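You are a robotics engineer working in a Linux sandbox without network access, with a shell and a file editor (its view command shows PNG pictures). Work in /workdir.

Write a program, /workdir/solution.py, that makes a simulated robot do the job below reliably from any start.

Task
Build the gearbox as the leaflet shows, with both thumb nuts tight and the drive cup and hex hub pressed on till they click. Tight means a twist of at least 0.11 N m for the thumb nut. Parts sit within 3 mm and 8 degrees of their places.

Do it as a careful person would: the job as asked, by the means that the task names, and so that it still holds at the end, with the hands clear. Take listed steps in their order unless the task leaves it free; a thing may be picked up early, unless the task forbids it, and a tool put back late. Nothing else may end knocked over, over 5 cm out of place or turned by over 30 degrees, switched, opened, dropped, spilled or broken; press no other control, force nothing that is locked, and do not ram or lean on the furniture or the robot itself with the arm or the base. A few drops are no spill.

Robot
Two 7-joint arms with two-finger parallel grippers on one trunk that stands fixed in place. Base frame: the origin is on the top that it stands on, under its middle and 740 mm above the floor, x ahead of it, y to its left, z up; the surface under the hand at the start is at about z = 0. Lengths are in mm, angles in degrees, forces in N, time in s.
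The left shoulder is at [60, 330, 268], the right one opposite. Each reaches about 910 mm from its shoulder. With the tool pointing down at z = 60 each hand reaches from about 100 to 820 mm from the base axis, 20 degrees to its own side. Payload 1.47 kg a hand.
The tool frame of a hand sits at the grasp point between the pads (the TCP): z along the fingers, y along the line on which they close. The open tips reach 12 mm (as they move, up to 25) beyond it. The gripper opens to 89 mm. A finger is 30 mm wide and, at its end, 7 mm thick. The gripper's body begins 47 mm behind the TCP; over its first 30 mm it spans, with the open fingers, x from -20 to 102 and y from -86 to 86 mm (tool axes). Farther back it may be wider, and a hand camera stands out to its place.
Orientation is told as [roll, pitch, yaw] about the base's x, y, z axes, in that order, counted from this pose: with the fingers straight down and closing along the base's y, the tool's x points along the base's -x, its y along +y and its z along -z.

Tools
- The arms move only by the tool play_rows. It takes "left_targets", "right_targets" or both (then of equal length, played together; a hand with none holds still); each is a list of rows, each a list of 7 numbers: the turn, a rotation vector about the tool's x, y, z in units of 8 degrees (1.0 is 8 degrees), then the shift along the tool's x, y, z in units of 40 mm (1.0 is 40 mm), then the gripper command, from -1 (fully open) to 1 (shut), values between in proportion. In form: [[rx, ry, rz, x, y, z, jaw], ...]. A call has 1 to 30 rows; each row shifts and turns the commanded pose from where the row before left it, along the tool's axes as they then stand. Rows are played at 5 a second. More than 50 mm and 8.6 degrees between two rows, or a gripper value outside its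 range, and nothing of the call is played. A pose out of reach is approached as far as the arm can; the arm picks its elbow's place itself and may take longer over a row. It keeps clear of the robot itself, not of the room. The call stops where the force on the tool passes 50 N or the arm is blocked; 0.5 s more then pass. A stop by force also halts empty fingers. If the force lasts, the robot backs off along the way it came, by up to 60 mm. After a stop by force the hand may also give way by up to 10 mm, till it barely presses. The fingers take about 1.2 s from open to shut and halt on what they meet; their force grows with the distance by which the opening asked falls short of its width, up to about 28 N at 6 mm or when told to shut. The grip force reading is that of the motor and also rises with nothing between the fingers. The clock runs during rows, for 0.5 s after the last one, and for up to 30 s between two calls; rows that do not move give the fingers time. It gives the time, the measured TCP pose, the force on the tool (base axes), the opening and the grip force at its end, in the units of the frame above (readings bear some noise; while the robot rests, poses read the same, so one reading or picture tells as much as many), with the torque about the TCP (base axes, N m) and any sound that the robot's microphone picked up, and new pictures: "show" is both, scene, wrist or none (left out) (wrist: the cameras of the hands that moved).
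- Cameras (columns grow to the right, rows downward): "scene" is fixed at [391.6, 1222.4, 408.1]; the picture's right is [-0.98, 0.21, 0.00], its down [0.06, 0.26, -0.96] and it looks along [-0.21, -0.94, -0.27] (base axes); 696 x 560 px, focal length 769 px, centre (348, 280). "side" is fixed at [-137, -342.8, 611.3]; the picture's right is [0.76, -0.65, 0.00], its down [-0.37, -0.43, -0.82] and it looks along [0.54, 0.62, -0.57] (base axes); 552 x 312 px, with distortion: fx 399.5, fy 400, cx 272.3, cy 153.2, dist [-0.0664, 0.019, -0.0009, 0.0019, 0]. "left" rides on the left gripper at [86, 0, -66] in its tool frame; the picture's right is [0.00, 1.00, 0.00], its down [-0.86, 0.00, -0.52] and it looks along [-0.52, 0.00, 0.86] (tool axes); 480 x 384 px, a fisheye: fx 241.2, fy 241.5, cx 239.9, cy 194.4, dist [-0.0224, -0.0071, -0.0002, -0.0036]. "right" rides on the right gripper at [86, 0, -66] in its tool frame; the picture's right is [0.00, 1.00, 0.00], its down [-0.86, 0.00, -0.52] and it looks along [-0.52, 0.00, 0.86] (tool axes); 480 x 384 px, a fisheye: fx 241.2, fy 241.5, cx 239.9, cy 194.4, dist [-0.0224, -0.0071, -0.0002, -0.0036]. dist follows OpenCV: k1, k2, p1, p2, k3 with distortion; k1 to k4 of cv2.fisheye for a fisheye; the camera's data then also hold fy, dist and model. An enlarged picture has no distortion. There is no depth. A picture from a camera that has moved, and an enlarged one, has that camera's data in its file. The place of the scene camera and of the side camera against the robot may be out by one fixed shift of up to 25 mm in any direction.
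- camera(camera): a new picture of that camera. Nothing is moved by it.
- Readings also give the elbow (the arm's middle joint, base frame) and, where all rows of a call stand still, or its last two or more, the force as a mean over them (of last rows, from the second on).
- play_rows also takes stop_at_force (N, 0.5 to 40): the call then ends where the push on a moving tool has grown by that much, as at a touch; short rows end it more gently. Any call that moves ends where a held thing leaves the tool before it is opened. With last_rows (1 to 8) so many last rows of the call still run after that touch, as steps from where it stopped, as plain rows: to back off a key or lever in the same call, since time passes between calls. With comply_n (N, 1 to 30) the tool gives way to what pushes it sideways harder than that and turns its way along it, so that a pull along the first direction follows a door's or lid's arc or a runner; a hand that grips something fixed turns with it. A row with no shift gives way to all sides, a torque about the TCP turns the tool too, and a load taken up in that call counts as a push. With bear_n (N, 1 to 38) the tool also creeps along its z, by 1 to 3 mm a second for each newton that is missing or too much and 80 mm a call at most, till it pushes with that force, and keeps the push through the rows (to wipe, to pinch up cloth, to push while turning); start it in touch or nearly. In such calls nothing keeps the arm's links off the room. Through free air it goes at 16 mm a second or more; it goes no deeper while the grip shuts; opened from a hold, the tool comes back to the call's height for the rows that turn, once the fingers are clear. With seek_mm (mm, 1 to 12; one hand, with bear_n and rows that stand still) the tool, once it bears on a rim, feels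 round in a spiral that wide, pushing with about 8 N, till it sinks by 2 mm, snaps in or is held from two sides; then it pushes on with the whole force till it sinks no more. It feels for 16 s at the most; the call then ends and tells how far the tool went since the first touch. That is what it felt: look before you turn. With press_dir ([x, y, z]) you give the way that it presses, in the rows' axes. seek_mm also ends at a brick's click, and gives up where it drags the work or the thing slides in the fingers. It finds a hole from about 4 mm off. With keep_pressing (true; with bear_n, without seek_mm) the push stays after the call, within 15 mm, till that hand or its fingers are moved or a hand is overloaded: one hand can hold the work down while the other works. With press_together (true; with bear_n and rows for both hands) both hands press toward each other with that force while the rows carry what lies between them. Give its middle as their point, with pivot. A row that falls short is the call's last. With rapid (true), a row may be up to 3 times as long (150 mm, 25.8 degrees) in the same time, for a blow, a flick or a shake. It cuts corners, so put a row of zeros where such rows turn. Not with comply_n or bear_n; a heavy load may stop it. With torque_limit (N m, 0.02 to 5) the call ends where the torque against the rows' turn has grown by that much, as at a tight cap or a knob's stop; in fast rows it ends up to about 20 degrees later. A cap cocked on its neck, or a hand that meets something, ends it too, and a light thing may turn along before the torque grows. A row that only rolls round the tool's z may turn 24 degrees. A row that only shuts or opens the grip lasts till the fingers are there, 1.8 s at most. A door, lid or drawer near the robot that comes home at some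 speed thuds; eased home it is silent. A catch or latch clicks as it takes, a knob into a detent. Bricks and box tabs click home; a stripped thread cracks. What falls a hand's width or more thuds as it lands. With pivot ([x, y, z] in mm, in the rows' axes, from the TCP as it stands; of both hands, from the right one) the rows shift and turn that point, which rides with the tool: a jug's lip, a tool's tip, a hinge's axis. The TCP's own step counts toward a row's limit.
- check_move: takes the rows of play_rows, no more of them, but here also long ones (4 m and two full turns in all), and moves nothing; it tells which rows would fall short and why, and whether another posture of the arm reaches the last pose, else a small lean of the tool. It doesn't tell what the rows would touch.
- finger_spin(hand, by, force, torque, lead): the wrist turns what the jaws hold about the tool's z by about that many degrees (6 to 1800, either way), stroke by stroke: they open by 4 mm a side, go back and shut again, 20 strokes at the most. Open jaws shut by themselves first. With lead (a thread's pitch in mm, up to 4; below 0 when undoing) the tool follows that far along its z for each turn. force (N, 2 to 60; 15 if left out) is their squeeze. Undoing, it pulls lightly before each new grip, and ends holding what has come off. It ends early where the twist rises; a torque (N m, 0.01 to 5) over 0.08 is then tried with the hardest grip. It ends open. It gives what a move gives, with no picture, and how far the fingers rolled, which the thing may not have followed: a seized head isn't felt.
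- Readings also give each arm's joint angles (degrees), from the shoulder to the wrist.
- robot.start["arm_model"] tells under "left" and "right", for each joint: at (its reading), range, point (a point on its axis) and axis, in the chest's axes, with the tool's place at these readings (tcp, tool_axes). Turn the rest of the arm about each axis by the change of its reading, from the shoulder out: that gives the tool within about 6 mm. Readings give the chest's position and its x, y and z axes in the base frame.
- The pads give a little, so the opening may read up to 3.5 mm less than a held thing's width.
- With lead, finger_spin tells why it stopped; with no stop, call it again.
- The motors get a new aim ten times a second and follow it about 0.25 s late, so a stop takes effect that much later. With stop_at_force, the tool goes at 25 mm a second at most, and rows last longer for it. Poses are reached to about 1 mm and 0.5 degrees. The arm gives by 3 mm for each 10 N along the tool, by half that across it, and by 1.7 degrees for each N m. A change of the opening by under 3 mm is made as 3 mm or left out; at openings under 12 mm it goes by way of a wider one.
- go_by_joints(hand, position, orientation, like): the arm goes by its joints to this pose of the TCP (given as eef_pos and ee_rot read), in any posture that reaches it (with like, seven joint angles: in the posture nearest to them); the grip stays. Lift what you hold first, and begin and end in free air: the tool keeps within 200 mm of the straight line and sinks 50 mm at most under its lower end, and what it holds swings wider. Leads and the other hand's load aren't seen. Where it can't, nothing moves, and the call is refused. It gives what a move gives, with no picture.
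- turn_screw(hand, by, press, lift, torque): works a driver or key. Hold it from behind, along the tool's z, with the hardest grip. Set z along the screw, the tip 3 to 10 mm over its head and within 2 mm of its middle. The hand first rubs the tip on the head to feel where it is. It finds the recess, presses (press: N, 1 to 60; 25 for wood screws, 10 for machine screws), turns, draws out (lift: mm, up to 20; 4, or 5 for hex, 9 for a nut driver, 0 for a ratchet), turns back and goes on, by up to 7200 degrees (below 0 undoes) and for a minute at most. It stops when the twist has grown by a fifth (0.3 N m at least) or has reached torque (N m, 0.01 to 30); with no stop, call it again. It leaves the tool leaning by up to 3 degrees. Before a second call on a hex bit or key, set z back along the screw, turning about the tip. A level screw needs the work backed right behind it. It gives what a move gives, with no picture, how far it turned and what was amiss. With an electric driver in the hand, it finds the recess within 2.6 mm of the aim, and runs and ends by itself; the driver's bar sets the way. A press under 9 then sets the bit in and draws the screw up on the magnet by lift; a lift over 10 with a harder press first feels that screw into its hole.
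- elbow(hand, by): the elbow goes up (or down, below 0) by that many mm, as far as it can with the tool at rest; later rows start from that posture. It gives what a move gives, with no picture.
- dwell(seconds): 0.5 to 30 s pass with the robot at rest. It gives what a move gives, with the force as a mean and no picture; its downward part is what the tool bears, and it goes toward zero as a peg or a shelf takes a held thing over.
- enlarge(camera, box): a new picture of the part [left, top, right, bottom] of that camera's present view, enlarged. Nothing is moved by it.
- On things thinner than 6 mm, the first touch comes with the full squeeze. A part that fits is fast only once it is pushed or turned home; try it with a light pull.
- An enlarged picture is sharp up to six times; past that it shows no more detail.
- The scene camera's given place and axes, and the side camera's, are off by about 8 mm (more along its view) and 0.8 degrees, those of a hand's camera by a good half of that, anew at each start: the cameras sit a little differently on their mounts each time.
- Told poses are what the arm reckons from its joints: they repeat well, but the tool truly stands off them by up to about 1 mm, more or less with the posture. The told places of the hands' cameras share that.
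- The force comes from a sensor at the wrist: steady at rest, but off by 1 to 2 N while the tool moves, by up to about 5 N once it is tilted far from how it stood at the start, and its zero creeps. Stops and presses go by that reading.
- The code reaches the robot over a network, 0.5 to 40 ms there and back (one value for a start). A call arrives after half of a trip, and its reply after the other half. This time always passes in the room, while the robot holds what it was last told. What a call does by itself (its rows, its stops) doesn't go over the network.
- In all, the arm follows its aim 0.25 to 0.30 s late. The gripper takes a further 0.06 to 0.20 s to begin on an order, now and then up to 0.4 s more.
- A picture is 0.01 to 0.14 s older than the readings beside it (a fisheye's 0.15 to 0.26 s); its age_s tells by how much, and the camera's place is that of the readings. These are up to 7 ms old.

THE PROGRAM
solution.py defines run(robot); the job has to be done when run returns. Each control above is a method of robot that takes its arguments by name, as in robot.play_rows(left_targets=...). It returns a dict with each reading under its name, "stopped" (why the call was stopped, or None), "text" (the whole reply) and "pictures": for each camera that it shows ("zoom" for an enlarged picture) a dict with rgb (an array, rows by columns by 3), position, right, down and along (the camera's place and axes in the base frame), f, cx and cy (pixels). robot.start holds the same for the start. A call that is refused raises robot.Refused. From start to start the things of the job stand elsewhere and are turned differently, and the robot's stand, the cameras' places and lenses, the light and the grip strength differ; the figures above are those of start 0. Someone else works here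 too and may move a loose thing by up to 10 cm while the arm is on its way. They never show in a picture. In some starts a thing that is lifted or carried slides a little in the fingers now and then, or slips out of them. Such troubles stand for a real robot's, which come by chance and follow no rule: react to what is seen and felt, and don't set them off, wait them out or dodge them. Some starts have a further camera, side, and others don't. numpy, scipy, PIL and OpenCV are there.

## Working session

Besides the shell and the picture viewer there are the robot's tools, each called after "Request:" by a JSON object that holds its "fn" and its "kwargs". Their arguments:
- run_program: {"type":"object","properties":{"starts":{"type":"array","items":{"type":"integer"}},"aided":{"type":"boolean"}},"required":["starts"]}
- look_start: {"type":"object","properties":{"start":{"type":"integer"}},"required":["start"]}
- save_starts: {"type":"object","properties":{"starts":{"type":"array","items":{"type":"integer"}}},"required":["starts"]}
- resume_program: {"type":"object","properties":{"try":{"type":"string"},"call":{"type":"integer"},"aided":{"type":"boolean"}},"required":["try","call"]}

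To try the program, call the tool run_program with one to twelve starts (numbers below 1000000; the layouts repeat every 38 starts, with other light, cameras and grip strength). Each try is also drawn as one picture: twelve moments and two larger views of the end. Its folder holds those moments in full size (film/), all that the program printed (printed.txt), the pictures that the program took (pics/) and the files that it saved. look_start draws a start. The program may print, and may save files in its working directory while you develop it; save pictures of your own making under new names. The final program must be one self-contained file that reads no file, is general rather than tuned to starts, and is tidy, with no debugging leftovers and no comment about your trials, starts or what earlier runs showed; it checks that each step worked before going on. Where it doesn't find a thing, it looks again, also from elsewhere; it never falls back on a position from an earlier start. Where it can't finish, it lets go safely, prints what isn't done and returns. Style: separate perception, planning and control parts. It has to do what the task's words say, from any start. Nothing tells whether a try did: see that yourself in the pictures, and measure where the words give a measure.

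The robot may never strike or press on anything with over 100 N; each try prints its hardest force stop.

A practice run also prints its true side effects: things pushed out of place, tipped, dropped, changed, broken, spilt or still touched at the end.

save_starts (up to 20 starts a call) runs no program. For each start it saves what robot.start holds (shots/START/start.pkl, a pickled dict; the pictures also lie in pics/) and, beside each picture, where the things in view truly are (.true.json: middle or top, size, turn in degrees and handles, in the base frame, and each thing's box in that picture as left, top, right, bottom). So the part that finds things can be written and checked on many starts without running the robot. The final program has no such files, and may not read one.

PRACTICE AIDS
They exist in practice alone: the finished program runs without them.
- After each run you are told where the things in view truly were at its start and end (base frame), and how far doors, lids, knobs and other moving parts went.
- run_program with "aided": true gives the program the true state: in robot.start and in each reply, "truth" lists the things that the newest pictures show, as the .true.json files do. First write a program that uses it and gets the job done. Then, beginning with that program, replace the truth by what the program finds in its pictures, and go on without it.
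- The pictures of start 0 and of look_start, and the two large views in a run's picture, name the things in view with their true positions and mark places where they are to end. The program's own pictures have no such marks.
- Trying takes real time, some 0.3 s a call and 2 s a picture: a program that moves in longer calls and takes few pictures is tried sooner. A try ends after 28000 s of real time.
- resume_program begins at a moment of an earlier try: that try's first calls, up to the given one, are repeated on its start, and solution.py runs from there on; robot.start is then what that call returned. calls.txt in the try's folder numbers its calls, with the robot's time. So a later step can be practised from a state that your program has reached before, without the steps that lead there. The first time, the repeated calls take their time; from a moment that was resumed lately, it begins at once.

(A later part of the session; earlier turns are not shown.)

Request:
{"fn": "run_program", "kwargs": {"starts": [6,8]}}

```text
start 6: the program ran to its end; ended at 550 s after 382 calls; force stops 0; side effects: none; picture: runs/022_start6/film.png
truly, at the start (base frame, mm): gearbox base middle [320.0, -197.0, 27.0], turned -88.0 degrees; skate bearing middle [318.0, 75.0, 17.0], turned -91.0 degrees; skate bearing middle [317.0, 33.0, 17.0], turned -91.0 degrees; skate bearing middle [316.0, -9.0, 17.0], turned -91.0 degrees; skate bearing middle [360.0, 74.0, 17.0], turned -91.0 degrees; skate bearing middle [359.0, 32.0, 17.0], turned -91.0 degrees; skate bearing middle [358.0, -10.0, 17.0], turned -91.0 degrees; input gear middle [454.0, -303.0, 28.0], turned 177.0 degrees; cluster gear middle [401.0, -308.0, 21.0], turned -101.0 degrees; output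 gear middle [440.0, -231.0, 28.0], turned 94.0 degrees; gearbox cover middle [446.0, 87.0, 16.0], turned -93.0 degrees; thumb nut middle [366.0, -432.0, 7.0], turned -24.0 degrees; thumb nut middle [416.0, -147.0, 7.0], turned -158.0 degrees; drive cup middle [249.0, -233.0, 8.0], turned 107.0 degrees; hex hub middle [132.0, -192.0, 8.0], turned 173.0 degrees; gear rack middle [245.0, -355.0, 6.0], turned -90.0 degrees
truly, at the end (base frame, mm): gearbox base middle [318.0, -194.0, 27.0], turned -86.0 degrees; skate bearing middle [339.0, -28.0, 10.0], turned -123.0 degrees; skate bearing middle [319.0, -222.0, 9.0], turned -146.0 degrees; skate bearing middle [315.0, -160.0, 9.0], turned -157.0 degrees; skate bearing middle [317.0, -191.0, 41.0], turned -30.0 degrees; skate bearing middle [315.0, -159.0, 41.0], turned -89.0 degrees; skate bearing middle [317.0, -191.0, 9.0], turned -74.0 degrees; input gear middle [315.0, -160.0, 33.0], turned 149.0 degrees; cluster gear middle [317.0, -191.0, 26.0], turned -133.0 degrees; output gear middle [319.0, -222.0, 33.0], turned 52.0 degrees; gearbox cover middle [317.0, -194.0, 26.0], turned -86.0 degrees; thumb nut middle [322.0, -257.0, 54.0], turned -58.0 degrees; thumb nut middle [313.0, -131.0, 54.0], turned 151.0 degrees; drive cup middle [249.0, -233.0, 8.0], turned 107.0 degrees; hex hub middle [132.0, -192.0, 8.0], turned 173.0 degrees; shock body middle [300.0, 470.0, 75.0], turned -90.0 degrees
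942s 382 calls; 12 troubles; fit the OUT bearing in the cover: neither hand can get at the bearing Not done: fit the OUT bearing in the cover; fit the drive cup; press the drive cup home; fit the hex hub; pres

start 8: the program ran to its end; ended at 698 s after 440 calls; force stops 0; side effects: none; picture: runs/022_start8/film.png
truly, at the start (base frame, mm): gearbox base middle [411.0, -67.0, 27.0], turned -17.0 degrees; skate bearing middle [167.0, 177.0, 17.0], turned -100.0 degrees; skate bearing middle [159.0, 135.0, 17.0], turned -100.0 degrees; skate bearing middle [152.0, 94.0, 17.0], turned -100.0 degrees; skate bearing middle [208.0, 169.0, 17.0], turned -100.0 degrees; skate bearing middle [201.0, 128.0, 17.0], turned -100.0 degrees; skate bearing middle [193.0, 87.0, 17.0], turned -100.0 degrees; input gear middle [226.0, -140.0, 28.0], turned -180.0 degrees; cluster gear middle [339.0, -331.0, 21.0], turned 93.0 degrees; output gear middle [150.0, -242.0, 28.0], turned 87.0 degrees; gearbox cover middle [316.0, 232.0, 16.0], turned 115.0 degrees; thumb nut middle [472.0, 45.0, 7.0], turned -73.0 degrees; thumb nut middle [468.0, -282.0, 7.0], turned -168.0 degrees; drive cup middle [277.0, -100.0, 8.0], turned -14.0 degrees; hex hub middle [412.0, -177.0, 8.0], turned 136.0 degrees; leaflet middle [612.0, -103.0, 133.0], turned -89.0 degrees
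truly, at the end (base frame, mm): gearbox base middle [421.0, -60.0, 27.0], turned -18.0 degrees; skate bearing middle [448.0, -69.0, 41.0], turned -138.0 degrees; skate bearing middle [418.0, -59.0, 41.0], turned -150.0 degrees; skate bearing middle [448.0, -68.0, 9.0], turned 166.0 degrees; skate bearing middle [388.0, -50.0, 41.0], turned -114.0 degrees; skate bearing middle [418.0, -59.0, 9.0], turned -136.0 degrees; skate bearing middle [388.0, -50.0, 9.0], turned -41.0 degrees; input gear middle [388.0, -50.0, 33.0], turned -115.0 degrees; cluster gear middle [418.0, -59.0, 26.0], turned -149.0 degrees; output gear middle [448.0, -68.0, 33.0], turned -64.0 degrees; gearbox cover middle [421.0, -60.0, 26.0], turned -18.0 degrees; thumb nut middle [361.0, -40.0, 54.0], turned -80.0 degrees; thumb nut middle [481.0, -80.0, 54.0], turned 170.0 degrees; drive cup middle [388.0, -50.0, 58.0], turned -71.0 degrees; hex hub middle [412.0, -177.0, 8.0], turned 136.0 degrees; shock body middle [300.0, 570.0, 75.0], turned -90.0 degrees
1525s 440 calls; 7 troubles; fit the hex hub: neither hand can get at the hex hub Not done: fit the hex hub; press the hex hub home
```

```bash
cd /workdir && ls && ls runs | tail -5 && cat tools/lg.sh && wc -l src/*.py
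```

```text
old
pics
runs
shots
solution.py
src
start0
tools
v
020_start6
020_start8
021_start6
022_start6
022_start8
#!/bin/bash
# lg.sh run [from] [to] : the log without the moves; with a 4th argument, with them
awk -v a=${2:-0} -v b=${3:-99999} -v m=${4:-0} '{n=substr($0,2,4)+0} n>=a&&n<=b&&(m||$0!~/s\]     /)&&$0!~/s\] DONE/' /workdir/runs/$1/log.txt | sed -E 's/^\[ *([0-9]+) +([0-9]+)s\]/\1/; s/ +/ /g; s/\[ /[/g; s/ \]/]/g; s/stop_at_force/saf/; s/\. /.0 /g; s/; the comm.*//' | cut -c1-170
   121 src/00_head.py
   261 src/10_solids.py
   167 src/15_kit.py
   137 src/17_body.py
   217 src/20_view.py
    67 src/25_chart.py
   107 src/27_bench.py
   255 src/30_eyes.py
   503 src/40_plan.py
   158 src/50_arm.py
   398 src/60_job.py
  2391 total
```

```bash
cd /workdir && cat src/60_job.py
```

```text
# ======================================================================================
# The job
# ======================================================================================

class Job:
    """Builds the gearbox step by step, and checks each step before it goes on."""

    def __init__(self, robot):
        self.bench = Bench()
        self.arms = {hand: Arm(robot, hand) for hand in HANDS}
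        self.eyes = Eyes(robot, self.arms, self.bench)
        self.planner = Planner(self.arms, self.bench)
        self.lost_near = None
        self.steps = [("find the kit", self.survey), ("bring the base within both hands' reach", self.place_base)]
        for seat in SEATS:
            self.steps.append((f"fit the {seat.name}", partial(self.install, seat)))
            if seat in NUTS:
                self.steps.append((f"tighten the {seat.name}", partial(self.tighten, seat)))
            if seat in CAPS:
                self.steps.append((f"press the {seat.name} home", partial(self.press, seat)))

    def run(self):
        while self.steps and self.attempt(*self.steps[0]):
            del self.steps[0]
        self.attempt("take the hands away", self.withdraw)
        print("Not done: " + "; ".join(name for name, _ in self.steps) if self.steps else "The gearbox is built.")

    def attempt(self, name, step):
        """Tries a step till it has worked. A part that was moved or slipped counts less against it."""
        patience = 12
        while patience > 0:
            try:
                self.free_hands()
                if step():
                    return True
                patience -= 1
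            except Failed as failure:
                print(f"{name}: {failure}")
                self.lost_near = getattr(failure, "near", None)
                patience -= 1 if isinstance(failure, Lost) else 3
        return False

    # ---- getting about ----

    def go(self, hand, posture, alone=True):
        if alone:
            self.park(other_hand(hand))
        if not is_near(self.arms[hand].tool, posture.tool, 1.5, 1):
            route = self.planner.route(hand, posture)
            if not route:
                self.planner.shun(hand, posture)
                raise Failed(f"there is no free route for the {hand} arm")
            self.arms[hand].follow(route)

    def park(self, hand):
        self.go(hand, self.planner.parking(hand), alone=False)

    def free_hands(self):
        """Lets go of whatever a step that went wrong has left in the hands, and lifts them."""
        for arm in sorted(self.arms.values(), key=lambda arm: -arm.tool[2, 3]):
            if arm.load:
                self.set_down(arm)
            elif arm.working:
                arm.set_fingers(max(arm.opening, min(arm.width + 7, OPEN), 16))
                arm.working = False
                arm.rise(LIFT)

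    def withdraw(self):
        for hand in HANDS:
            self.park(hand)
        return True

    # ---- finding things ----

    def survey(self):
        for arm in sorted(self.arms.values(), key=lambda arm: abs(arm.tool[1, 3])):
            if not self.bench.base:
                arm.rise(max(0, 370 - arm.tool[2, 3]))
                self.go(arm.hand, self.planner.overview(arm.hand), alone=False)
        for hand in HANDS:
            if not self.bench.base:
                self.eyes.find_leaflets(hand)
        for hand in HANDS:
            self.eyes.search(hand, [BASE])
        self.find(BASE)
        for hand in sorted(HANDS, key=lambda hand: -self.planner.base_distance(hand)):
            if self.planner.base_distance(hand) < 620:
                self.calibrate(hand)
        if not self.eyes.corrections:
            raise Failed("neither camera gets near the base")
        for hand in sorted(self.eyes.corrections, key=self.planner.base_distance):
            if any(map(self.bench.missing, KINDS)):
                self.go(hand, self.planner.overview(hand))
                self.eyes.find_leaflets(hand)
                self.eyes.search(hand, KINDS)
        self.bench.note_span()
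        self.look_round(KINDS, 6)
        return True

    def calibrate(self, hand):
        """Works out how the hand's camera sits on its mount, from three views of the base."""
        sightings, eyes = [], []
        for reach in (270, 185, 225, 250, 205):
            _, posture = self.planner.lookout([hand], self.bench.heart(self.bench.base), reach, eyes)
            if posture and len(sightings) < 3:
                self.go(hand, posture)
                eyes.append(self.arms[hand].eye)
                sightings += filter(None, [self.eyes.sight_base(hand)])
        if len(sightings) >= 2:
            self.eyes.calibrate(hand, sightings)
            self.planner.hands = list(self.eyes.corrections)
        elif len(eyes) >= 3:
            self.bench.things.remove(self.bench.base)
            raise Failed("the base is not where it was seen")

    def find(self, kind):
        """Makes sure that the place of a part of this kind is known."""
        self.look_round([kind], 14)
        if not self.bench.all(kind):
            raise Failed(f"the {kind.name} is nowhere to be seen")

    def look_round(self, kinds, most):
        """Looks for what is missing of these kinds from one place after another."""
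        hands = [arm.hand for arm in self.arms.values() if arm.load] or self.planner.hands
        eyes = []
        for count, (target, reach) in enumerate(self.planner.search_targets(self.lost_near)[:most]):
            if not any(map(self.bench.missing, kinds)):
                break
            hand, posture = self.planner.lookout(hands, target, reach, eyes)
            if posture:
                self.go(hand, posture)
                eyes.append(self.arms[hand].eye)
                self.eyes.search(hand, kinds, askew=count > 0 and len(kinds) == 1)
                if self.bench.span:
                    self.bench.note_span()

    # ---- carrying parts ----

    def take(self, kind, choose):
        """Takes a part of this kind in the way that choose picks, after a close look; gives the arm."""
        self.find(kind)
        transfer = choose(self.bench.all(kind))
        for _ in range(4):
            arm, thing = self.arms[transfer.take.hand], transfer.thing
            arm.set_fingers(transfer.take.opening)
            self.go(arm.hand, transfer.take.above)
            self.eyes.check(arm.hand, thing)
            transfer = choose([thing])
            if transfer.take.hand == arm.hand and is_near(arm.tool, transfer.take.above.tool, 25, 20):
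                break
        else:
            raise Failed(f"the {kind.name} looks different each time")
        self.close_on(transfer.take, transfer.hold.width, f"the {kind.name}")
        hold = replace(transfer.hold, tool=transfer.hold.tool @ inverse(transfer.take.at.tool) @ arm.tool)
        arm.load, arm.working = Load(kind, self.bench.model(kind), hold), False
        self.bench.things.remove(thing)
        arm.rise(LIFT)
        return arm

    def close_on(self, stop, width, what):
        """Comes down to a stop and shuts the fingers on something of this width."""
        arm = self.arms[stop.hand]
        arm.set_fingers(stop.opening)
        arm.working = True
        arm.move(stop.above.tool, stop.at.tool, step=5, stop_at_force=5)
        if not is_near(arm.tool, stop.at.tool, 2.5, 2):
            self.planner.shun(stop.hand, stop.at)
            raise Failed(f"the fingers met something on the way to {what}")
        arm.set_fingers(0)
        if not arm.grips(width):
            self.planner.shun(stop.hand, stop.at)
            raise Failed(f"the fingers shut to {arm.width} mm on {what}")

    def check_load(self, arm):
        """Measures how the part lies in the fingers."""
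        seen = self.eyes.check_load(arm.hand)
        if seen is None:
            raise Failed(f"the {arm.load.kind.name} does not show in the fingers")
        arm.load.hold = replace(arm.load.hold, tool=inverse(seen) @ arm.tool)

    def let_go(self, arm, opening):
        arm.load, arm.working = None, True
        arm.set_fingers(opening)
        arm.rise(LIFT)
        arm.working = False

    def set_down(self, arm, goals=NO_POSES):
        """Sets the part in the hand down, on its way to these poses."""
        load = arm.load
        stop = self.planner.way_down(arm.hand, load, goals)
        self.go(arm.hand, stop.above)
        arm.move(stop.above.tool, shift(z=8) @ stop.at.tool, step=5, stop_at_force=4)
        arm.move(shift(z=-2) @ stop.at.tool, step=2, stop_at_force=3)
        self.bench.things.append(Thing(load.kind, arm.tool @ inverse(load.hold.tool)))
        self.let_go(arm, stop.opening)

    def place_base(self):
        """Moves the base if the hands cannot both work on the thumb nuts where it stands."""
        self.find(BASE)
        if not self.planner.can_tighten(self.bench.base.pose):
            places = self.planner.better_places()
            arm = self.take(BASE, partial(self.planner.way_to, places))
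            self.set_down(arm, places)
            self.eyes.check(arm.hand, self.bench.base)
            for hand in (arm.hand, other_hand(arm.hand)):
                self.calibrate(hand)
            return False
        for hand in set(HANDS) - set(self.eyes.corrections):
            self.calibrate(hand)
        return len(self.eyes.corrections) == len(HANDS)

    # ---- fitting parts ----

    def install(self, seat):
        """Brings a part to its seat; where one grip will not do, sets it down on the way."""
        self.find(BASE)
        if seat in self.bench.built:
            return self.inspect(seat)
        self.find(seat.kind)
        if self.bench.adopt(seat):
            return self.inspect(seat)
        arm = self.take(seat.kind, partial(self.planner.way_to, self.planner.seat_goals(seat)))
        for _ in range(3):
            stop = self.line_up(arm, seat)
            if not stop:
                break
            if self.lower(arm, seat, stop):
                self.bench.build(seat, seat.home)
                self.let_go(arm, stop.opening)
                return self.inspect(seat, arm.hand)
            print(f"the {seat.name} did not go in")
            arm.move(stop.above.tool, step=20, settle=True)
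        self.set_down(arm, self.planner.seat_goals(seat))
        return False

    def line_up(self, arm, seat):
        """Measures the part and its seat from close above; gives the stop, or None if there is none."""
        def plan():
            return self.planner.nearest(self.planner.leaves(arm.hand, arm.load.hold, self.planner.seat_goals(seat)))

        stop = plan()
        for _ in range(4):
            if not stop:
                break
            self.go(arm.hand, self.planner.vantage(stop, 70 * (seat is LID)))
            self.check_load(arm)
            try:
                self.eyes.check(arm.hand, self.bench.base)
            except Lost as lost:
                self.lost_near = lost.near
                self.find(BASE)
                stop = plan()
                continue
            earlier, stop = stop, plan()
            if stop and is_near(earlier.above.tool, stop.above.tool, 20, 16):
                return stop
        return None

    def lower(self, arm, seat, stop):
        """Lowers the part into its seat, and tells whether it went in far enough."""
        def tool_at(height):
            return shift(z=height - seat.enough - 1) @ stop.at.tool

        def is_in():
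            return arm.tool[2, 3] < tool_at(seat.enough)[2, 3]

        if not is_near(arm.tool, stop.above.tool, 20, 16):
            arm.move(stop.above.tool, step=20)
        arm.move(stop.above.tool, tool_at(seat.meet + 3), step=5, stop_at_force=seat.force)
        for harder in (1, 1.5, 2):
            arm.move(tool_at(seat.lowest), step=2, stop_at_force=harder * seat.force)
            if is_in():
                return True
        return False

    def inspect(self, seat, hand=None):
        """Looks whether the part stands in its seat, if need be from other sides."""
        eyes = []
        for _ in range(3):
            if not hand:
                place = apply(self.bench.base.pose, seat.pose()[:3, 3])
                hand, posture = self.planner.lookout(HANDS, place, 190, eyes)
                if not posture:
                    break
                self.go(hand, posture)
            self.eyes.check(hand, self.bench.base)
            height = self.eyes.seated_height(hand, seat)
            if height is not None and height < seat.highest:
                if seat in NUTS + CAPS:
                    self.bench.build(seat, height)
                return True
            eyes.append(self.arms[hand].eye)
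            hand = None
        self.bench.build(seat, None)
        raise Lost(f"the {seat.name} does not stand in its place", self.bench.heart(self.bench.base))

    # ---- the thumb nuts ----

    def tighten(self, seat):
        """One hand holds the gearbox by its other end while the other turns the nut down."""
        self.find(BASE)
        if seat not in self.bench.built:
            return self.install(seat) and False
        plan = self.planner.tightening(seat, self.bench.base.pose, self.bench.built)
        if not plan:
            return self.place_base() and False
        holder, spinner = self.arms[plan.holder.hand], self.arms[plan.spinner.hand]
        before = self.bench.base.pose
        holder.set_fingers(plan.holder.opening)
        self.go(holder.hand, plan.holder.above)
        self.eyes.check(holder.hand, self.bench.base)
        if not is_near(before, self.bench.base.pose, 4, 3):
            return False
        self.close_on(carried(plan.holder, before, self.bench.base.pose), plan.width, "the gearbox")
        spinner.set_fingers(NUT_OPENING)
        self.go(spinner.hand, plan.spinner.above, alone=False)
        self.eyes.check(spinner.hand, self.bench.base)
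        start = plan.spinner.at.tool.copy()
        start[:2, 3] = apply(self.bench.base.pose, (seat.x, 0, NUT_GRIP_HEIGHT))[:2]
        stop = replace(plan.spinner, at=Posture(start, plan.spinner.at.joints),
                       above=Posture(shift(z=LIFT) @ start, plan.spinner.above.joints))
        self.run_down(stop, plan.arc)
        self.bench.build(seat, NUT_SEATED)
        self.let_go(spinner, NUT_OPENING)
        self.park(spinner.hand)
        self.let_go(holder, plan.holder.opening)
        return self.inspect(seat, holder.hand) and self.bench.built[seat] < NUT_SEATED + 1.5

    def run_down(self, stop, arc):
        """Turns a nut stroke by stroke, slowly once it bears, till it resists with enough twist."""
        arm = self.arms[stop.hand]
        zero = arm.twist
        self.close_on(stop, NUT.sections[0].width, "the thumb nut")
        turned, twists = 0.0, []
        while turned < 3600:
            first = arm.joints[6]
            while (left := arc - abs(arm.joints[6] - first)) > 10:
                if twists:
                    arm.roll(10, 4, NUT_PITCH)
                elif not arm.roll(left, 23.9, NUT_PITCH, torque_limit=0.1):
                    break
                arm.rest()
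                twists = twists + [arm.twist - zero] if arm.twist - zero > 0.035 else []
                slipping = len(twists) > 5 and max(twists[-4:]) <= max(twists[:-4])
                if twists and (twists[-1] >= 1.35 * NUT_TWIST or slipping and min(twists[-3:]) >= 1.1 * NUT_TWIST):
                    return
                if slipping:
                    raise Failed(f"the fingers slip on the nut at {twists[-1]:.2f} N m")
            stroke = abs(arm.joints[6] - first)
            turned += stroke
            arm.set_fingers(NUT_OPENING)
            arm.aim = arm.tool
            arm.move(shift(z=1) @ stop.at.tool @ turn("z", stroke))
            arm.roll(-stroke, 23.9)
            arm.aim = arm.tool
            arm.move(stop.at.tool)
            arm.set_fingers(0)
            if not arm.grips(NUT.sections[0].width):
                raise Failed(f"the fingers shut to {arm.width} mm on the thumb nut")
        raise Failed("the nut turns on and on")

    # ---- the drive cup and the hex hub ----

    def press(self, seat):
        """Presses a cap down its shaft with the shut fingertips, till it clicks."""
        self.find(BASE)
        if seat not in self.bench.built:
            return self.install(seat) and False
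        stop = self.planner.pressing(seat)
        arm = self.arms[stop.hand]
        arm.set_fingers(0)
        self.go(arm.hand, stop.above)
        self.eyes.check(arm.hand, self.bench.base)
        stop = self.planner.pressing(seat)
        if stop.hand != arm.hand or not is_near(arm.tool, stop.above.tool, 20, 16):
            return False
        snaps, arm.working = arm.snaps, True
        if not arm.move(stop.above.tool, shift(z=15) @ stop.at.tool, step=5, stop_at_force=4):
            arm.move(shift(z=-1) @ stop.at.tool, step=2, stop_at_force=4)
        for force in (15, 25, 35):
            if arm.snaps == snaps:
                arm.bear(force)
        arm.let_up()
        arm.working = False
        arm.set_fingers(40)
        self.inspect(seat, arm.hand)
        return self.bench.built[seat] < CAP_PRESSED + (2.0 if arm.snaps > snaps else 1.0)


def carried(stop, before, now):
    """The stop, moved along with a thing that has gone from one pose to another."""
    motion = now @ inverse(before)
    return replace(stop, at=Posture(motion @ stop.at.tool, stop.at.joints),
                   above=Posture(motion @ stop.above.tool, stop.above.joints))


def run(robot):
    Job(robot).run()
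```

```bash
cd /workdir && cat src/00_head.py src/15_kit.py src/17_body.py
```

```text
"""Assembles the gearbox of the leaflet with a two-armed robot.

The file has five parts: geometry, the kit's shapes, perception, planning and control, and
ends with the job itself. Lengths are in mm, angles in degrees, forces in N.
"""
import itertools
import re
from dataclasses import dataclass, field, replace
from functools import cache, cached_property, partial, reduce

import cv2
import numpy as np
from scipy import ndimage
from scipy.optimize import least_squares
from scipy.spatial.distance import cdist
from scipy.spatial.transform import Rotation

HANDS = ("left", "right")
UP = np.array([0.0, 0.0, 1.0])


class Failed(Exception):
    """A step did not work; the message tells what was seen or felt."""


class Lost(Failed):
    """A part is not where it was: it was moved, or it left the fingers."""

    def __init__(self, message, near):
        super().__init__(message)
        self.near = near


# ======================================================================================
# Geometry: poses are 4 x 4 matrices
# ======================================================================================

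def pose(position=(0, 0, 0), rotation=None):
    matrix = np.eye(4)
    matrix[:3, 3] = position
    if rotation is not None:
        matrix[:3, :3] = rotation
    return matrix


def shift(x=0.0, y=0.0, z=0.0):
    return pose((x, y, z))


def turn(axes, angles):
    return pose(rotation=Rotation.from_euler(axes, angles, degrees=True).as_matrix())


def nudge(six):
    """The pose given by a shift and a rotation vector."""
    return pose(six[:3], Rotation.from_rotvec(six[3:], degrees=True).as_matrix())


def six_of(matrix):
    return np.r_[matrix[:3, 3], Rotation.from_matrix(matrix[:3, :3]).as_rotvec(degrees=True)]


def inverse(matrix):
    rotation = matrix[:3, :3].T
    return pose(-rotation @ matrix[:3, 3], rotation)


def apply(matrix, points):
    return np.asarray(points, float) @ matrix[:3, :3].T + matrix[:3, 3]


def unit(vectors):
    vectors = np.asarray(vectors, float)
    return vectors / np.maximum(np.linalg.norm(vectors, axis=-1, keepdims=True), 1e-12)


def distance(a, b):
    return float(np.linalg.norm(np.subtract(a, b)))


def wrap(angle, period=360.0):
    return (angle + period / 2) % period - period / 2


def heading(vector):
    return float(np.degrees(np.arctan2(vector[1], vector[0])))


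def angle_between(a, b):
    return float(np.degrees(np.arccos(np.clip(unit(a) @ unit(b), -1, 1))))


def tilt_of(matrix):
    return angle_between(matrix[:3, 2], UP)


def turn_onto(a, b):
    """The smallest rotation matrix that takes direction a to direction b."""
    axis = np.cross(a, b)
    if np.linalg.norm(axis) < 1e-9:
        axis = np.cross(a, (0.6, 0.8, 0.0))
    return Rotation.from_rotvec(unit(axis) * angle_between(a, b), degrees=True).as_matrix()


TOOL_DOWN = pose(rotation=np.diag([-1.0, 1.0, -1.0]))


def leaning(yaw, tilt=0.0):
    """The tool turned to this yaw and leaning; with a positive tilt its camera goes lower."""
    return turn("yz", (-tilt, yaw)) @ TOOL_DOWN


def tool_pose(position, orientation):
    """The tool's pose from a position and the roll, pitch and yaw that the robot tells."""
    return pose(position) @ turn("xyz", orientation) @ TOOL_DOWN


def orientation_of(tool):
    return Rotation.from_matrix((tool @ TOOL_DOWN)[:3, :3]).as_euler("xyz", degrees=True)


@dataclass(frozen=True)
class Colour:
    """Ranges of hue (degrees), saturation, and brightness against the bench around."""
    hue: tuple
    saturation: tuple
    brightness: tuple


@dataclass(frozen=True)
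class Section:
    """A stretch of a part that can be gripped, with the heights and yaws that the pads may have."""
    foot: float
    top: float
    width: float
    heights: tuple
    cost: float = 0.0
    x: float = 0.0
    yaws: tuple = (0,)


@dataclass(frozen=True, eq=False)
class Kind:
    """A kind of part.

    plain is its shape without fine detail. It looks the same after a turn by period, and if it
    is round, its turn does not matter. rests are the tilts at which it can lie on a flat top.
    """
    name: str
    colour: Colour
    shape: Shape
    plain: Shape
    period: float = 0.0
    round: bool = True
    rests: tuple = (0,)
    sections: tuple = ()
    count: int = 1

    @cached_property
    def heart(self):
        """The middle of its wide pieces, where its colour shows most."""
        solids = self.plain.solids
        return np.average([(*solid.at, (solid.foot + solid.top) / 2) for solid in solids], axis=0,
                          weights=[solid.radius ** 4 * (solid.top - solid.foot) for solid in solids])

    def resting(self, tilt, yaw, heart):
        """Its pose at this tilt and yaw, on the level and with its heart above this point."""
        turned = turn("yz", (tilt, yaw))
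        lowest = apply(turned, self.shape.hull)[:, 2].min()
        return pose(np.subtract(heart, np.r_[apply(turned, self.heart)[:2], lowest])) @ turned


def gear(name, colour, length, wheels, rests, sections):
    core = [Column(4, 0, length, (1, 1)), Column(6, 6.5, 27.1)]
    shape = Shape(core + [Column(toothed(teeth), foot, top) for teeth, foot, top in wheels])
    plain = Shape(core + [Column(0.625 * teeth + 0.7, foot, top) for teeth, foot, top in wheels])
    return Kind(name, colour, shape, plain, 360 / wheels[0][0], rests=rests, sections=sections)


def simple(name, colour, shape, **more):
    return Kind(name, colour, shape, shape, **more)


IN, MIDDLE, OUT = AXES = (-31.25, 0.0, 31.25)
STUDS = (-60.0, 66.1)
PEGS = [(x, y) for x in (-42, 0, 42) for y in (-21, 21)]
RACK_SHOULDER = 13.0
LOBES = [(-50.95, 18.1), (0.1, 28.15), (31.3, 29.15), (58.4, 17.0)]
OUTLINE = hull_of([(x, 0, radius) for x, radius in LOBES])
ORANGE = Colour((6, 28), (0.55, 1), (1.2, 9))

BASE = simple(
    "base", Colour((165, 225), (0.05, 0.3), (1.35, 9)),
    Shape([Column(OUTLINE, 0, 10, (0, 0.5))]
          + [Column(2.45, 10, 53.9, (0, 0.95), (x, 0)) for x in STUDS],
          [Column(11.16, 5, 10, (0, 0.8), (x, 0)) for x in AXES]),
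    round=False, sections=(Section(0, 10, 57.5, (6.5,), 0, 15, (0, 180)),
                           *(Section(10, 53, 4.9, (24,), 3, x, range(0, 360, 20)) for x in STUDS)))
COVER = simple(
    "cover", Colour((185, 225), (0.6, 1), (0.8, 9)),
    Shape([Column(OUTLINE, 0, 33, (0, 0.5))],
          [Column(11.2, 27.6, 33, (0, 0.8), (x, 0)) for x in AXES]
          + [Column(5.1, 25.2, 27.7, at=(x, 0)) for x in AXES]
          + [Column(2.8, 25.2, 33, (0, 0.85), (x, 0)) for x in STUDS]
          + [Column(hull_of([(x, 0, radius - 3) for x, radius in LOBES]), -0.01, 25.21)]),
    round=False, sections=(Section(0, 33, 57.5, (20,), 0, 15, (0, 180)),))
BEARING = simple(
    "bearing", Colour((-25, 35), (0.1, 0.55), (1.2, 9)),
    Shape([Column(11, 0, 7, (0.5, 0.5))], [Column(4, 0, 7, (0.7, 0.7))],
          [ring(radius, z) for radius in (6.25, 9.35) for z in (0, 7)]),
    rests=(0, 90), sections=(Section(0, 7, 22, (7,)),), count=6)
INPUT = gear("input gear", Colour((42, 70), (0.45, 1), (0.8, 9)), 55, [(16, 8.4, 16.4)],
             (0, 101), (Section(28, 55, 8, (44, 36)), Section(17, 27, 12, (22.5,), 0.5)))
CLUSTER = gear("cluster gear", Colour((0, 360), (0, 0.17), (1.4, 9)), 42,
               [(34, 8.4, 16.4), (14, 16.4, 25.4)], (0, 26, 127),
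               (Section(28, 42, 8, (34, 38)), Section(8.4, 16.4, 43, (12.4,), 2.0)))
OUTPUT = gear("output gear", Colour((115, 162), (0.45, 1), (0.8, 9)), 55, [(36, 17.4, 25.4)],
              (0, 40, 125), (Section(28, 55, 8, (44, 36)), Section(17.4, 25.4, 45.5, (21.4,), 2.0)))
NUT = simple(
    "thumb nut", Colour((35, 65), (0.35, 0.9), (1.1, 9)),
    Shape([Column(5.3, 0, 4), Column(8.65, 4, 13, (0.2, 0.45))], [Column(2.8, 0, 13, (0.5, 0.5))]),
    rests=(0, 180, 90), sections=(Section(4, 13, 17.7, (9,)),), count=2)
CUP_GROOVES = [ring(7.9, z) for z in (16.4, 19.7)]
CUP = Kind(
    "drive cup", Colour((-28, 2), (0.55, 1), (0.5, 9)),
    Shape([Column(7.9, 0, 26, (0.3, 0.3))],
          [Column(4.14, 0, 12, (0.9, 0)), Column(box(9, 2.15), 19.9, 26.01)],
          CUP_GROOVES + [upright_line(corner, 20, 26) for corner in box(7.6, 2.15)]),
    Shape([Column(7.9, 0, 26, (0.3, 0.3))], [Column(4.14, 0, 12, (0.9, 0))], CUP_GROOVES),
    180, rests=(0, 90, 180), sections=(Section(0, 26, 15.8, (19, 13, 8)),))
HUB = simple(
    "hex hub", Colour((0, 360), (0, 1), (0, 0.6)),
    Shape([Column(7.9, 0, 16, (0.3, 0)), Column(polygon(6, 9.75)[::-1, ::-1], 16, 24, (0.5, 0.5))],
          [Column(4.14, 0, 12, (0.9, 0))]),
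    period=60, rests=(0, 88, 180),
    sections=(Section(16, 24, 19.3, (19,)), Section(0, 16, 15.8, (8,), 1.0)))
BEARING_RACK = simple(
    "bearing rack", ORANGE,
    Shape([Column(rounded_box(61, 40, 7.5), 0, 8, (0, 0.5))]
          + [Column(6, 8, RACK_SHOULDER, at=peg, drawn=False) for peg in PEGS]),
    period=180, round=False)
GEAR_RACK = simple("gear rack", ORANGE, Shape([Column(rounded_box(82, 25, 7.5), 0, 11, (0, 0.5))]),
                   period=180, round=False)
KINDS = (COVER, BASE, BEARING_RACK, GEAR_RACK, OUTPUT, CLUSTER, INPUT, CUP, NUT, HUB, BEARING)


@dataclass(frozen=True)
class Seat:
    """A part's place on the base, with the heights of its foot on the way in.

    The part may first touch at meet. The hand lowers it toward lowest, till it pushes with
    force, and may let go once it is under enough. Left alone, it then stays at home.
    """
    name: str
    kind: Kind
    x: float
    meet: float
    enough: float
    lowest: float
    home: float
    force: float = 4.0

    @property
    def highest(self):
        """The height above which a part has not gone in: nuts and caps are still to be driven down."""
        return self.enough + 1 if self.kind in (NUT, CUP, HUB) else self.home + 2.2

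    def pose(self, height=None):
        return shift(self.x, 0, self.home if height is None else height)


AXIS_NAMES = dict(zip(AXES, ("IN", "middle", "OUT")))
LOWER_BEARINGS = [Seat(f"{AXIS_NAMES[x]} bearing in the base", BEARING, x, 10, 8.8, 5.5, 5) for x in AXES]
GEARS = [Seat(kind.name, kind, x, 12, 8, 5, 5.5) for kind, x in zip((INPUT, CLUSTER, OUTPUT), AXES)]
LID = Seat("cover", COVER, 0, 35.5, 13, 9.5, 10, 6.0)
NUTS = [Seat(f"{end} thumb nut", NUT, x, 54, 51.5, 47, 47.6, 3.0) for end, x in zip(("IN", "OUT"), STUDS)]
UPPER_BEARINGS = [Seat(f"{AXIS_NAMES[x]} bearing in the cover", BEARING, x, 47.5 if x == MIDDLE else 60.5,
                       41.8, 38.5, 37.6) for x in AXES]
CAPS = [Seat(kind.name, kind, x, 60.5, 56, 50, 47, 6.0) for kind, x in ((CUP, IN), (HUB, OUT))]
SEATS = LOWER_BEARINGS + GEARS + [LID] + NUTS + UPPER_BEARINGS + CAPS
NUT_SEATED, NUT_PITCH, NUT_TWIST = 43.0, 0.8, 0.11
CAP_PRESSED = 44.6

LEAFLET_WIDTH = 420.0
LEAFLET = Shape([Column([(0, 0), (196, 0), (196, 150), (140, 268), (132, 268)],
                        -LEAFLET_WIDTH / 2, LEAFLET_WIDTH / 2)])


# ======================================================================================
# The robot's body
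# ======================================================================================

OPEN = 88.8
LINK_RADIUS = 62.0
JOINT_MARGINS = (10, 10, 10, 3, 10, 10, 8)
PAD_HALF_WIDTH, PAD_LENGTH = 15.0, 36.0
FINGER = Shape([Column(box(16, 3.5), 0, 42, at=(0, 3.5)), Column(box(8, 3.5), 8.5, 50, at=(0, 10))])
TRUNK = [Obstacle(Shape([Column(55, 0, 85)]), slack=3), Obstacle(Block((-105, -35, 80), (62, 35, 120)), slack=3),
         Obstacle(Block((-200, -35, 120), (25, 35, 700)), slack=3)]
ARM_STAND = Shape([Column(63, 0, 9), Column(48, 9, 160), Column(66, 160, 330), Column(box(32, 24), 9, 75, at=(-70, 0))])


def tip_reach(width):
    """How far the fingertips stand beyond the TCP at this opening."""
    return np.sqrt(55.0 ** 2 - (width / 2 - 8.9) ** 2) - 30.04


def fingers(tool, width):
    """Both fingers, each as a shape with its pose."""
    finger = shift(0, -width / 2, tip_reach(width)) @ turn("x", 180)
    return [(FINGER, tool @ turn("z", side) @ finger) for side in (0, 180)]


@cache
def hand_balls(opening, closing_to=None):
    """Balls that fill the hand, in the tool's frame, with the tips as far out as they will come."""
    tip, pad = tip_reach(opening if closing_to is None else closing_to), opening / 2
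    finger = ([(x, pad + y, tip - 1, 1, 1) for x in (-14, 14) for y in (1, 6)]
              + [(x, pad + 3.5, tip - z, 3.5, 1) for x in (-11.5, -4, 4, 11.5) for z in (3.5, 11, 22, 36)]
              + [(x, pad + 9.5, tip - z, 4, 1) for x in (-4, 4) for z in (12.5, 22, 32)]
              + [(0, pad + 12, tip - 52, 17, 2), (0, 37 + 0.33 * opening, -45, 20, 4),
                 (0, 22, -72, 30, 4), (0, 16, -105, 38, 5), (0, 16, -135, 38, 5)])
    camera = [(92, 0, -68, 22, 5), (70, 0, -95, 10, 5), (50, 0, -120, 10, 5)]
    wrist = [(-46, 0, -95, 24, 5), (0, 0, -170, 45, 8), (0, 0, -210, 45, 8), (0, 0, -247, 45, 8)]
    rows = np.vstack([finger, np.multiply(finger, (1, -1, 1, 1, 1)), camera, wrist])
    return Balls(rows[:, :3], rows[:, 3], rows[:, 4])


class Kinematics:
    """Forward and inverse kinematics of one arm, for many postures at once."""

    def __init__(self, model, chest):
        self.zero = np.array(model["at"], float)
        self.low, self.high = np.array(model["range"], float).T + np.outer((1, -1), JOINT_MARGINS)
        self.points = np.array(model["point"], float) + chest
        self.axes = unit(model["axis"])
        tool_axes = Rotation.from_matrix(np.array(model["tool_axes"]).T).as_matrix()
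        self.tool = pose(np.array(model["tcp"]) + chest, tool_axes)
        self.shoulder = self.points[0]
        self.sense = np.sign(self.axes[0, 2])
        self.skew = np.array([np.cross(np.eye(3), axis) for axis in self.axes])
        self.stand = Obstacle(ARM_STAND, shift(*self.shoulder[:2]), 2.0)

    def forward(self, joints):
        """Gives the tool's poses, and each joint's point and axis."""
        change = np.radians(np.atleast_2d(joints) - self.zero)
        count = len(change)
        rotation, offset = np.tile(np.eye(3), (count, 1, 1)), np.zeros((count, 3))
        points, axes = np.empty((count, 7, 3)), np.empty((count, 7, 3))
        for i, skew in enumerate(self.skew):
            points[:, i] = rotation @ self.points[i] + offset
            axes[:, i] = rotation @ self.axes[i]
            angle = change[:, i, None, None]
            rotation = rotation @ (np.eye(3) + np.sin(angle) * skew + (1 - np.cos(angle)) * (skew @ skew))
            offset = points[:, i] - rotation @ self.points[i]
        motion = np.tile(np.eye(4), (count, 1, 1))
        motion[:, :3, :3], motion[:, :3, 3] = rotation, offset
        return motion @ self.tool, points, axes

    def solve(self, tools, seeds=None):
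        """Joint angles for these tool poses, and which of them are well within the arm's range.

        The elbow stays as in the seeds, or upright, unless the last joint would pass its end.
        """
        joints, solved = self.converge(tools, self.elbow_up(tools) if seeds is None else seeds, 2)
        for swivel, side in itertools.product((0, 60, -60), (1, -1)):
            cramped = np.flatnonzero(~solved & (np.abs(joints[:, 6]) > self.high[6]))
            if len(cramped):
                swung = joints[cramped] + (-swivel, 0, swivel, 0, 0, 0, 0)
                swung[:, 6] = side * np.sign((joints if seeds is None else np.array(seeds))[cramped, 6]) * (self.high[6] - 1)
                swung, better = self.converge(tools[cramped], swung, 6)
                joints[cramped[better]], solved[cramped[better]] = swung[better], True
        return joints, solved

    def converge(self, tools, seeds, fixed):
        """Newton's method from these seeds, with one joint held still."""
        joints = np.array(seeds, float)
        free, lever = np.delete(np.arange(7), fixed), 200.0
        miss = np.full(len(joints), np.inf)
        busy = np.arange(len(joints))
        for _ in range(20):
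            if not len(busy):
                break
            now, points, axes = self.forward(joints[busy])
            twist = Rotation.from_matrix(tools[busy, :3, :3] @ now[:, :3, :3].transpose(0, 2, 1)).as_rotvec()
            error = np.c_[tools[busy, :3, 3] - now[:, :3, 3], lever * twist]
            miss[busy] = np.linalg.norm(error, axis=1)
            jacobian = np.concatenate([np.cross(axes, now[:, None, :3, 3] - points), lever * axes], axis=2)[:, free]
            normal = jacobian @ jacobian.transpose(0, 2, 1) + 25.0 * np.eye(6)
            step = np.degrees(np.linalg.solve(normal, jacobian @ error[..., None])[..., 0])
            joints[busy[:, None], free] += step / np.maximum(1, np.abs(step).max(axis=1, keepdims=True) / 35)
            busy = busy[miss[busy] > 0.2]
        joints[:, ::2] = wrap(joints[:, ::2])
        stretch = np.linalg.norm(self.forward(joints)[1][:, 5] - self.shoulder, axis=1)
        return joints, (miss < 1.0) & (self.slack(joints) > 0) & (stretch < 635) & (np.abs(joints[:, 2]) < 110)

    def elbow_up(self, tools):
        """Postures from which to solve for these tool poses."""
        wrist = tools[:, :3, 3] - 247 * tools[:, :3, 2] - self.shoulder
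        bearing = np.degrees(np.arctan2(wrist[:, 1], wrist[:, 0]))
        yaw = np.degrees(np.arctan2(-tools[:, 0, 1], tools[:, 1, 1]))
        joints = np.tile([0.0, 10.0, 0.0, 115.0, 0.0, 55.0, 0.0], (len(tools), 1))
        joints[:, 0] = self.sense * bearing
        joints[:, 6] = wrap(self.sense * (bearing - yaw) - 180)
        return joints

    def slack(self, joints):
        """How far the joint that is nearest to the end of its safe range stands from it."""
        return np.minimum(joints - self.low, self.high - joints).min(axis=-1)

    def links(self, joints):
        """Balls that fill the upper arm, and balls that fill the forearm with the elbow."""
        _, points, axes = self.forward(joints)
        upper = [points[:, 0] + back * self.sense * axes[:, 2] for back in (0, 100, 200)]
        fore = [points[:, 5] - back * self.sense * axes[:, 4] for back in (0, 70, 140, 210, 280)]
        return (Balls(np.stack(upper, axis=1), np.array([100.0, 70, 65]), np.full(3, 10.0)),
                Balls(np.stack(fore + [points[:, 3]], axis=1), np.array([60.0, 50, 50, 50, 55, 80]),
                      np.full(6, 10.0)))

    def body(self, joints, tool, width):
        """The whole arm with its hand, as an obstacle."""
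        upper, fore = self.links(joints)
        return Obstacle(upper + fore + hand_balls(round(width)).at(tool[None]))
```

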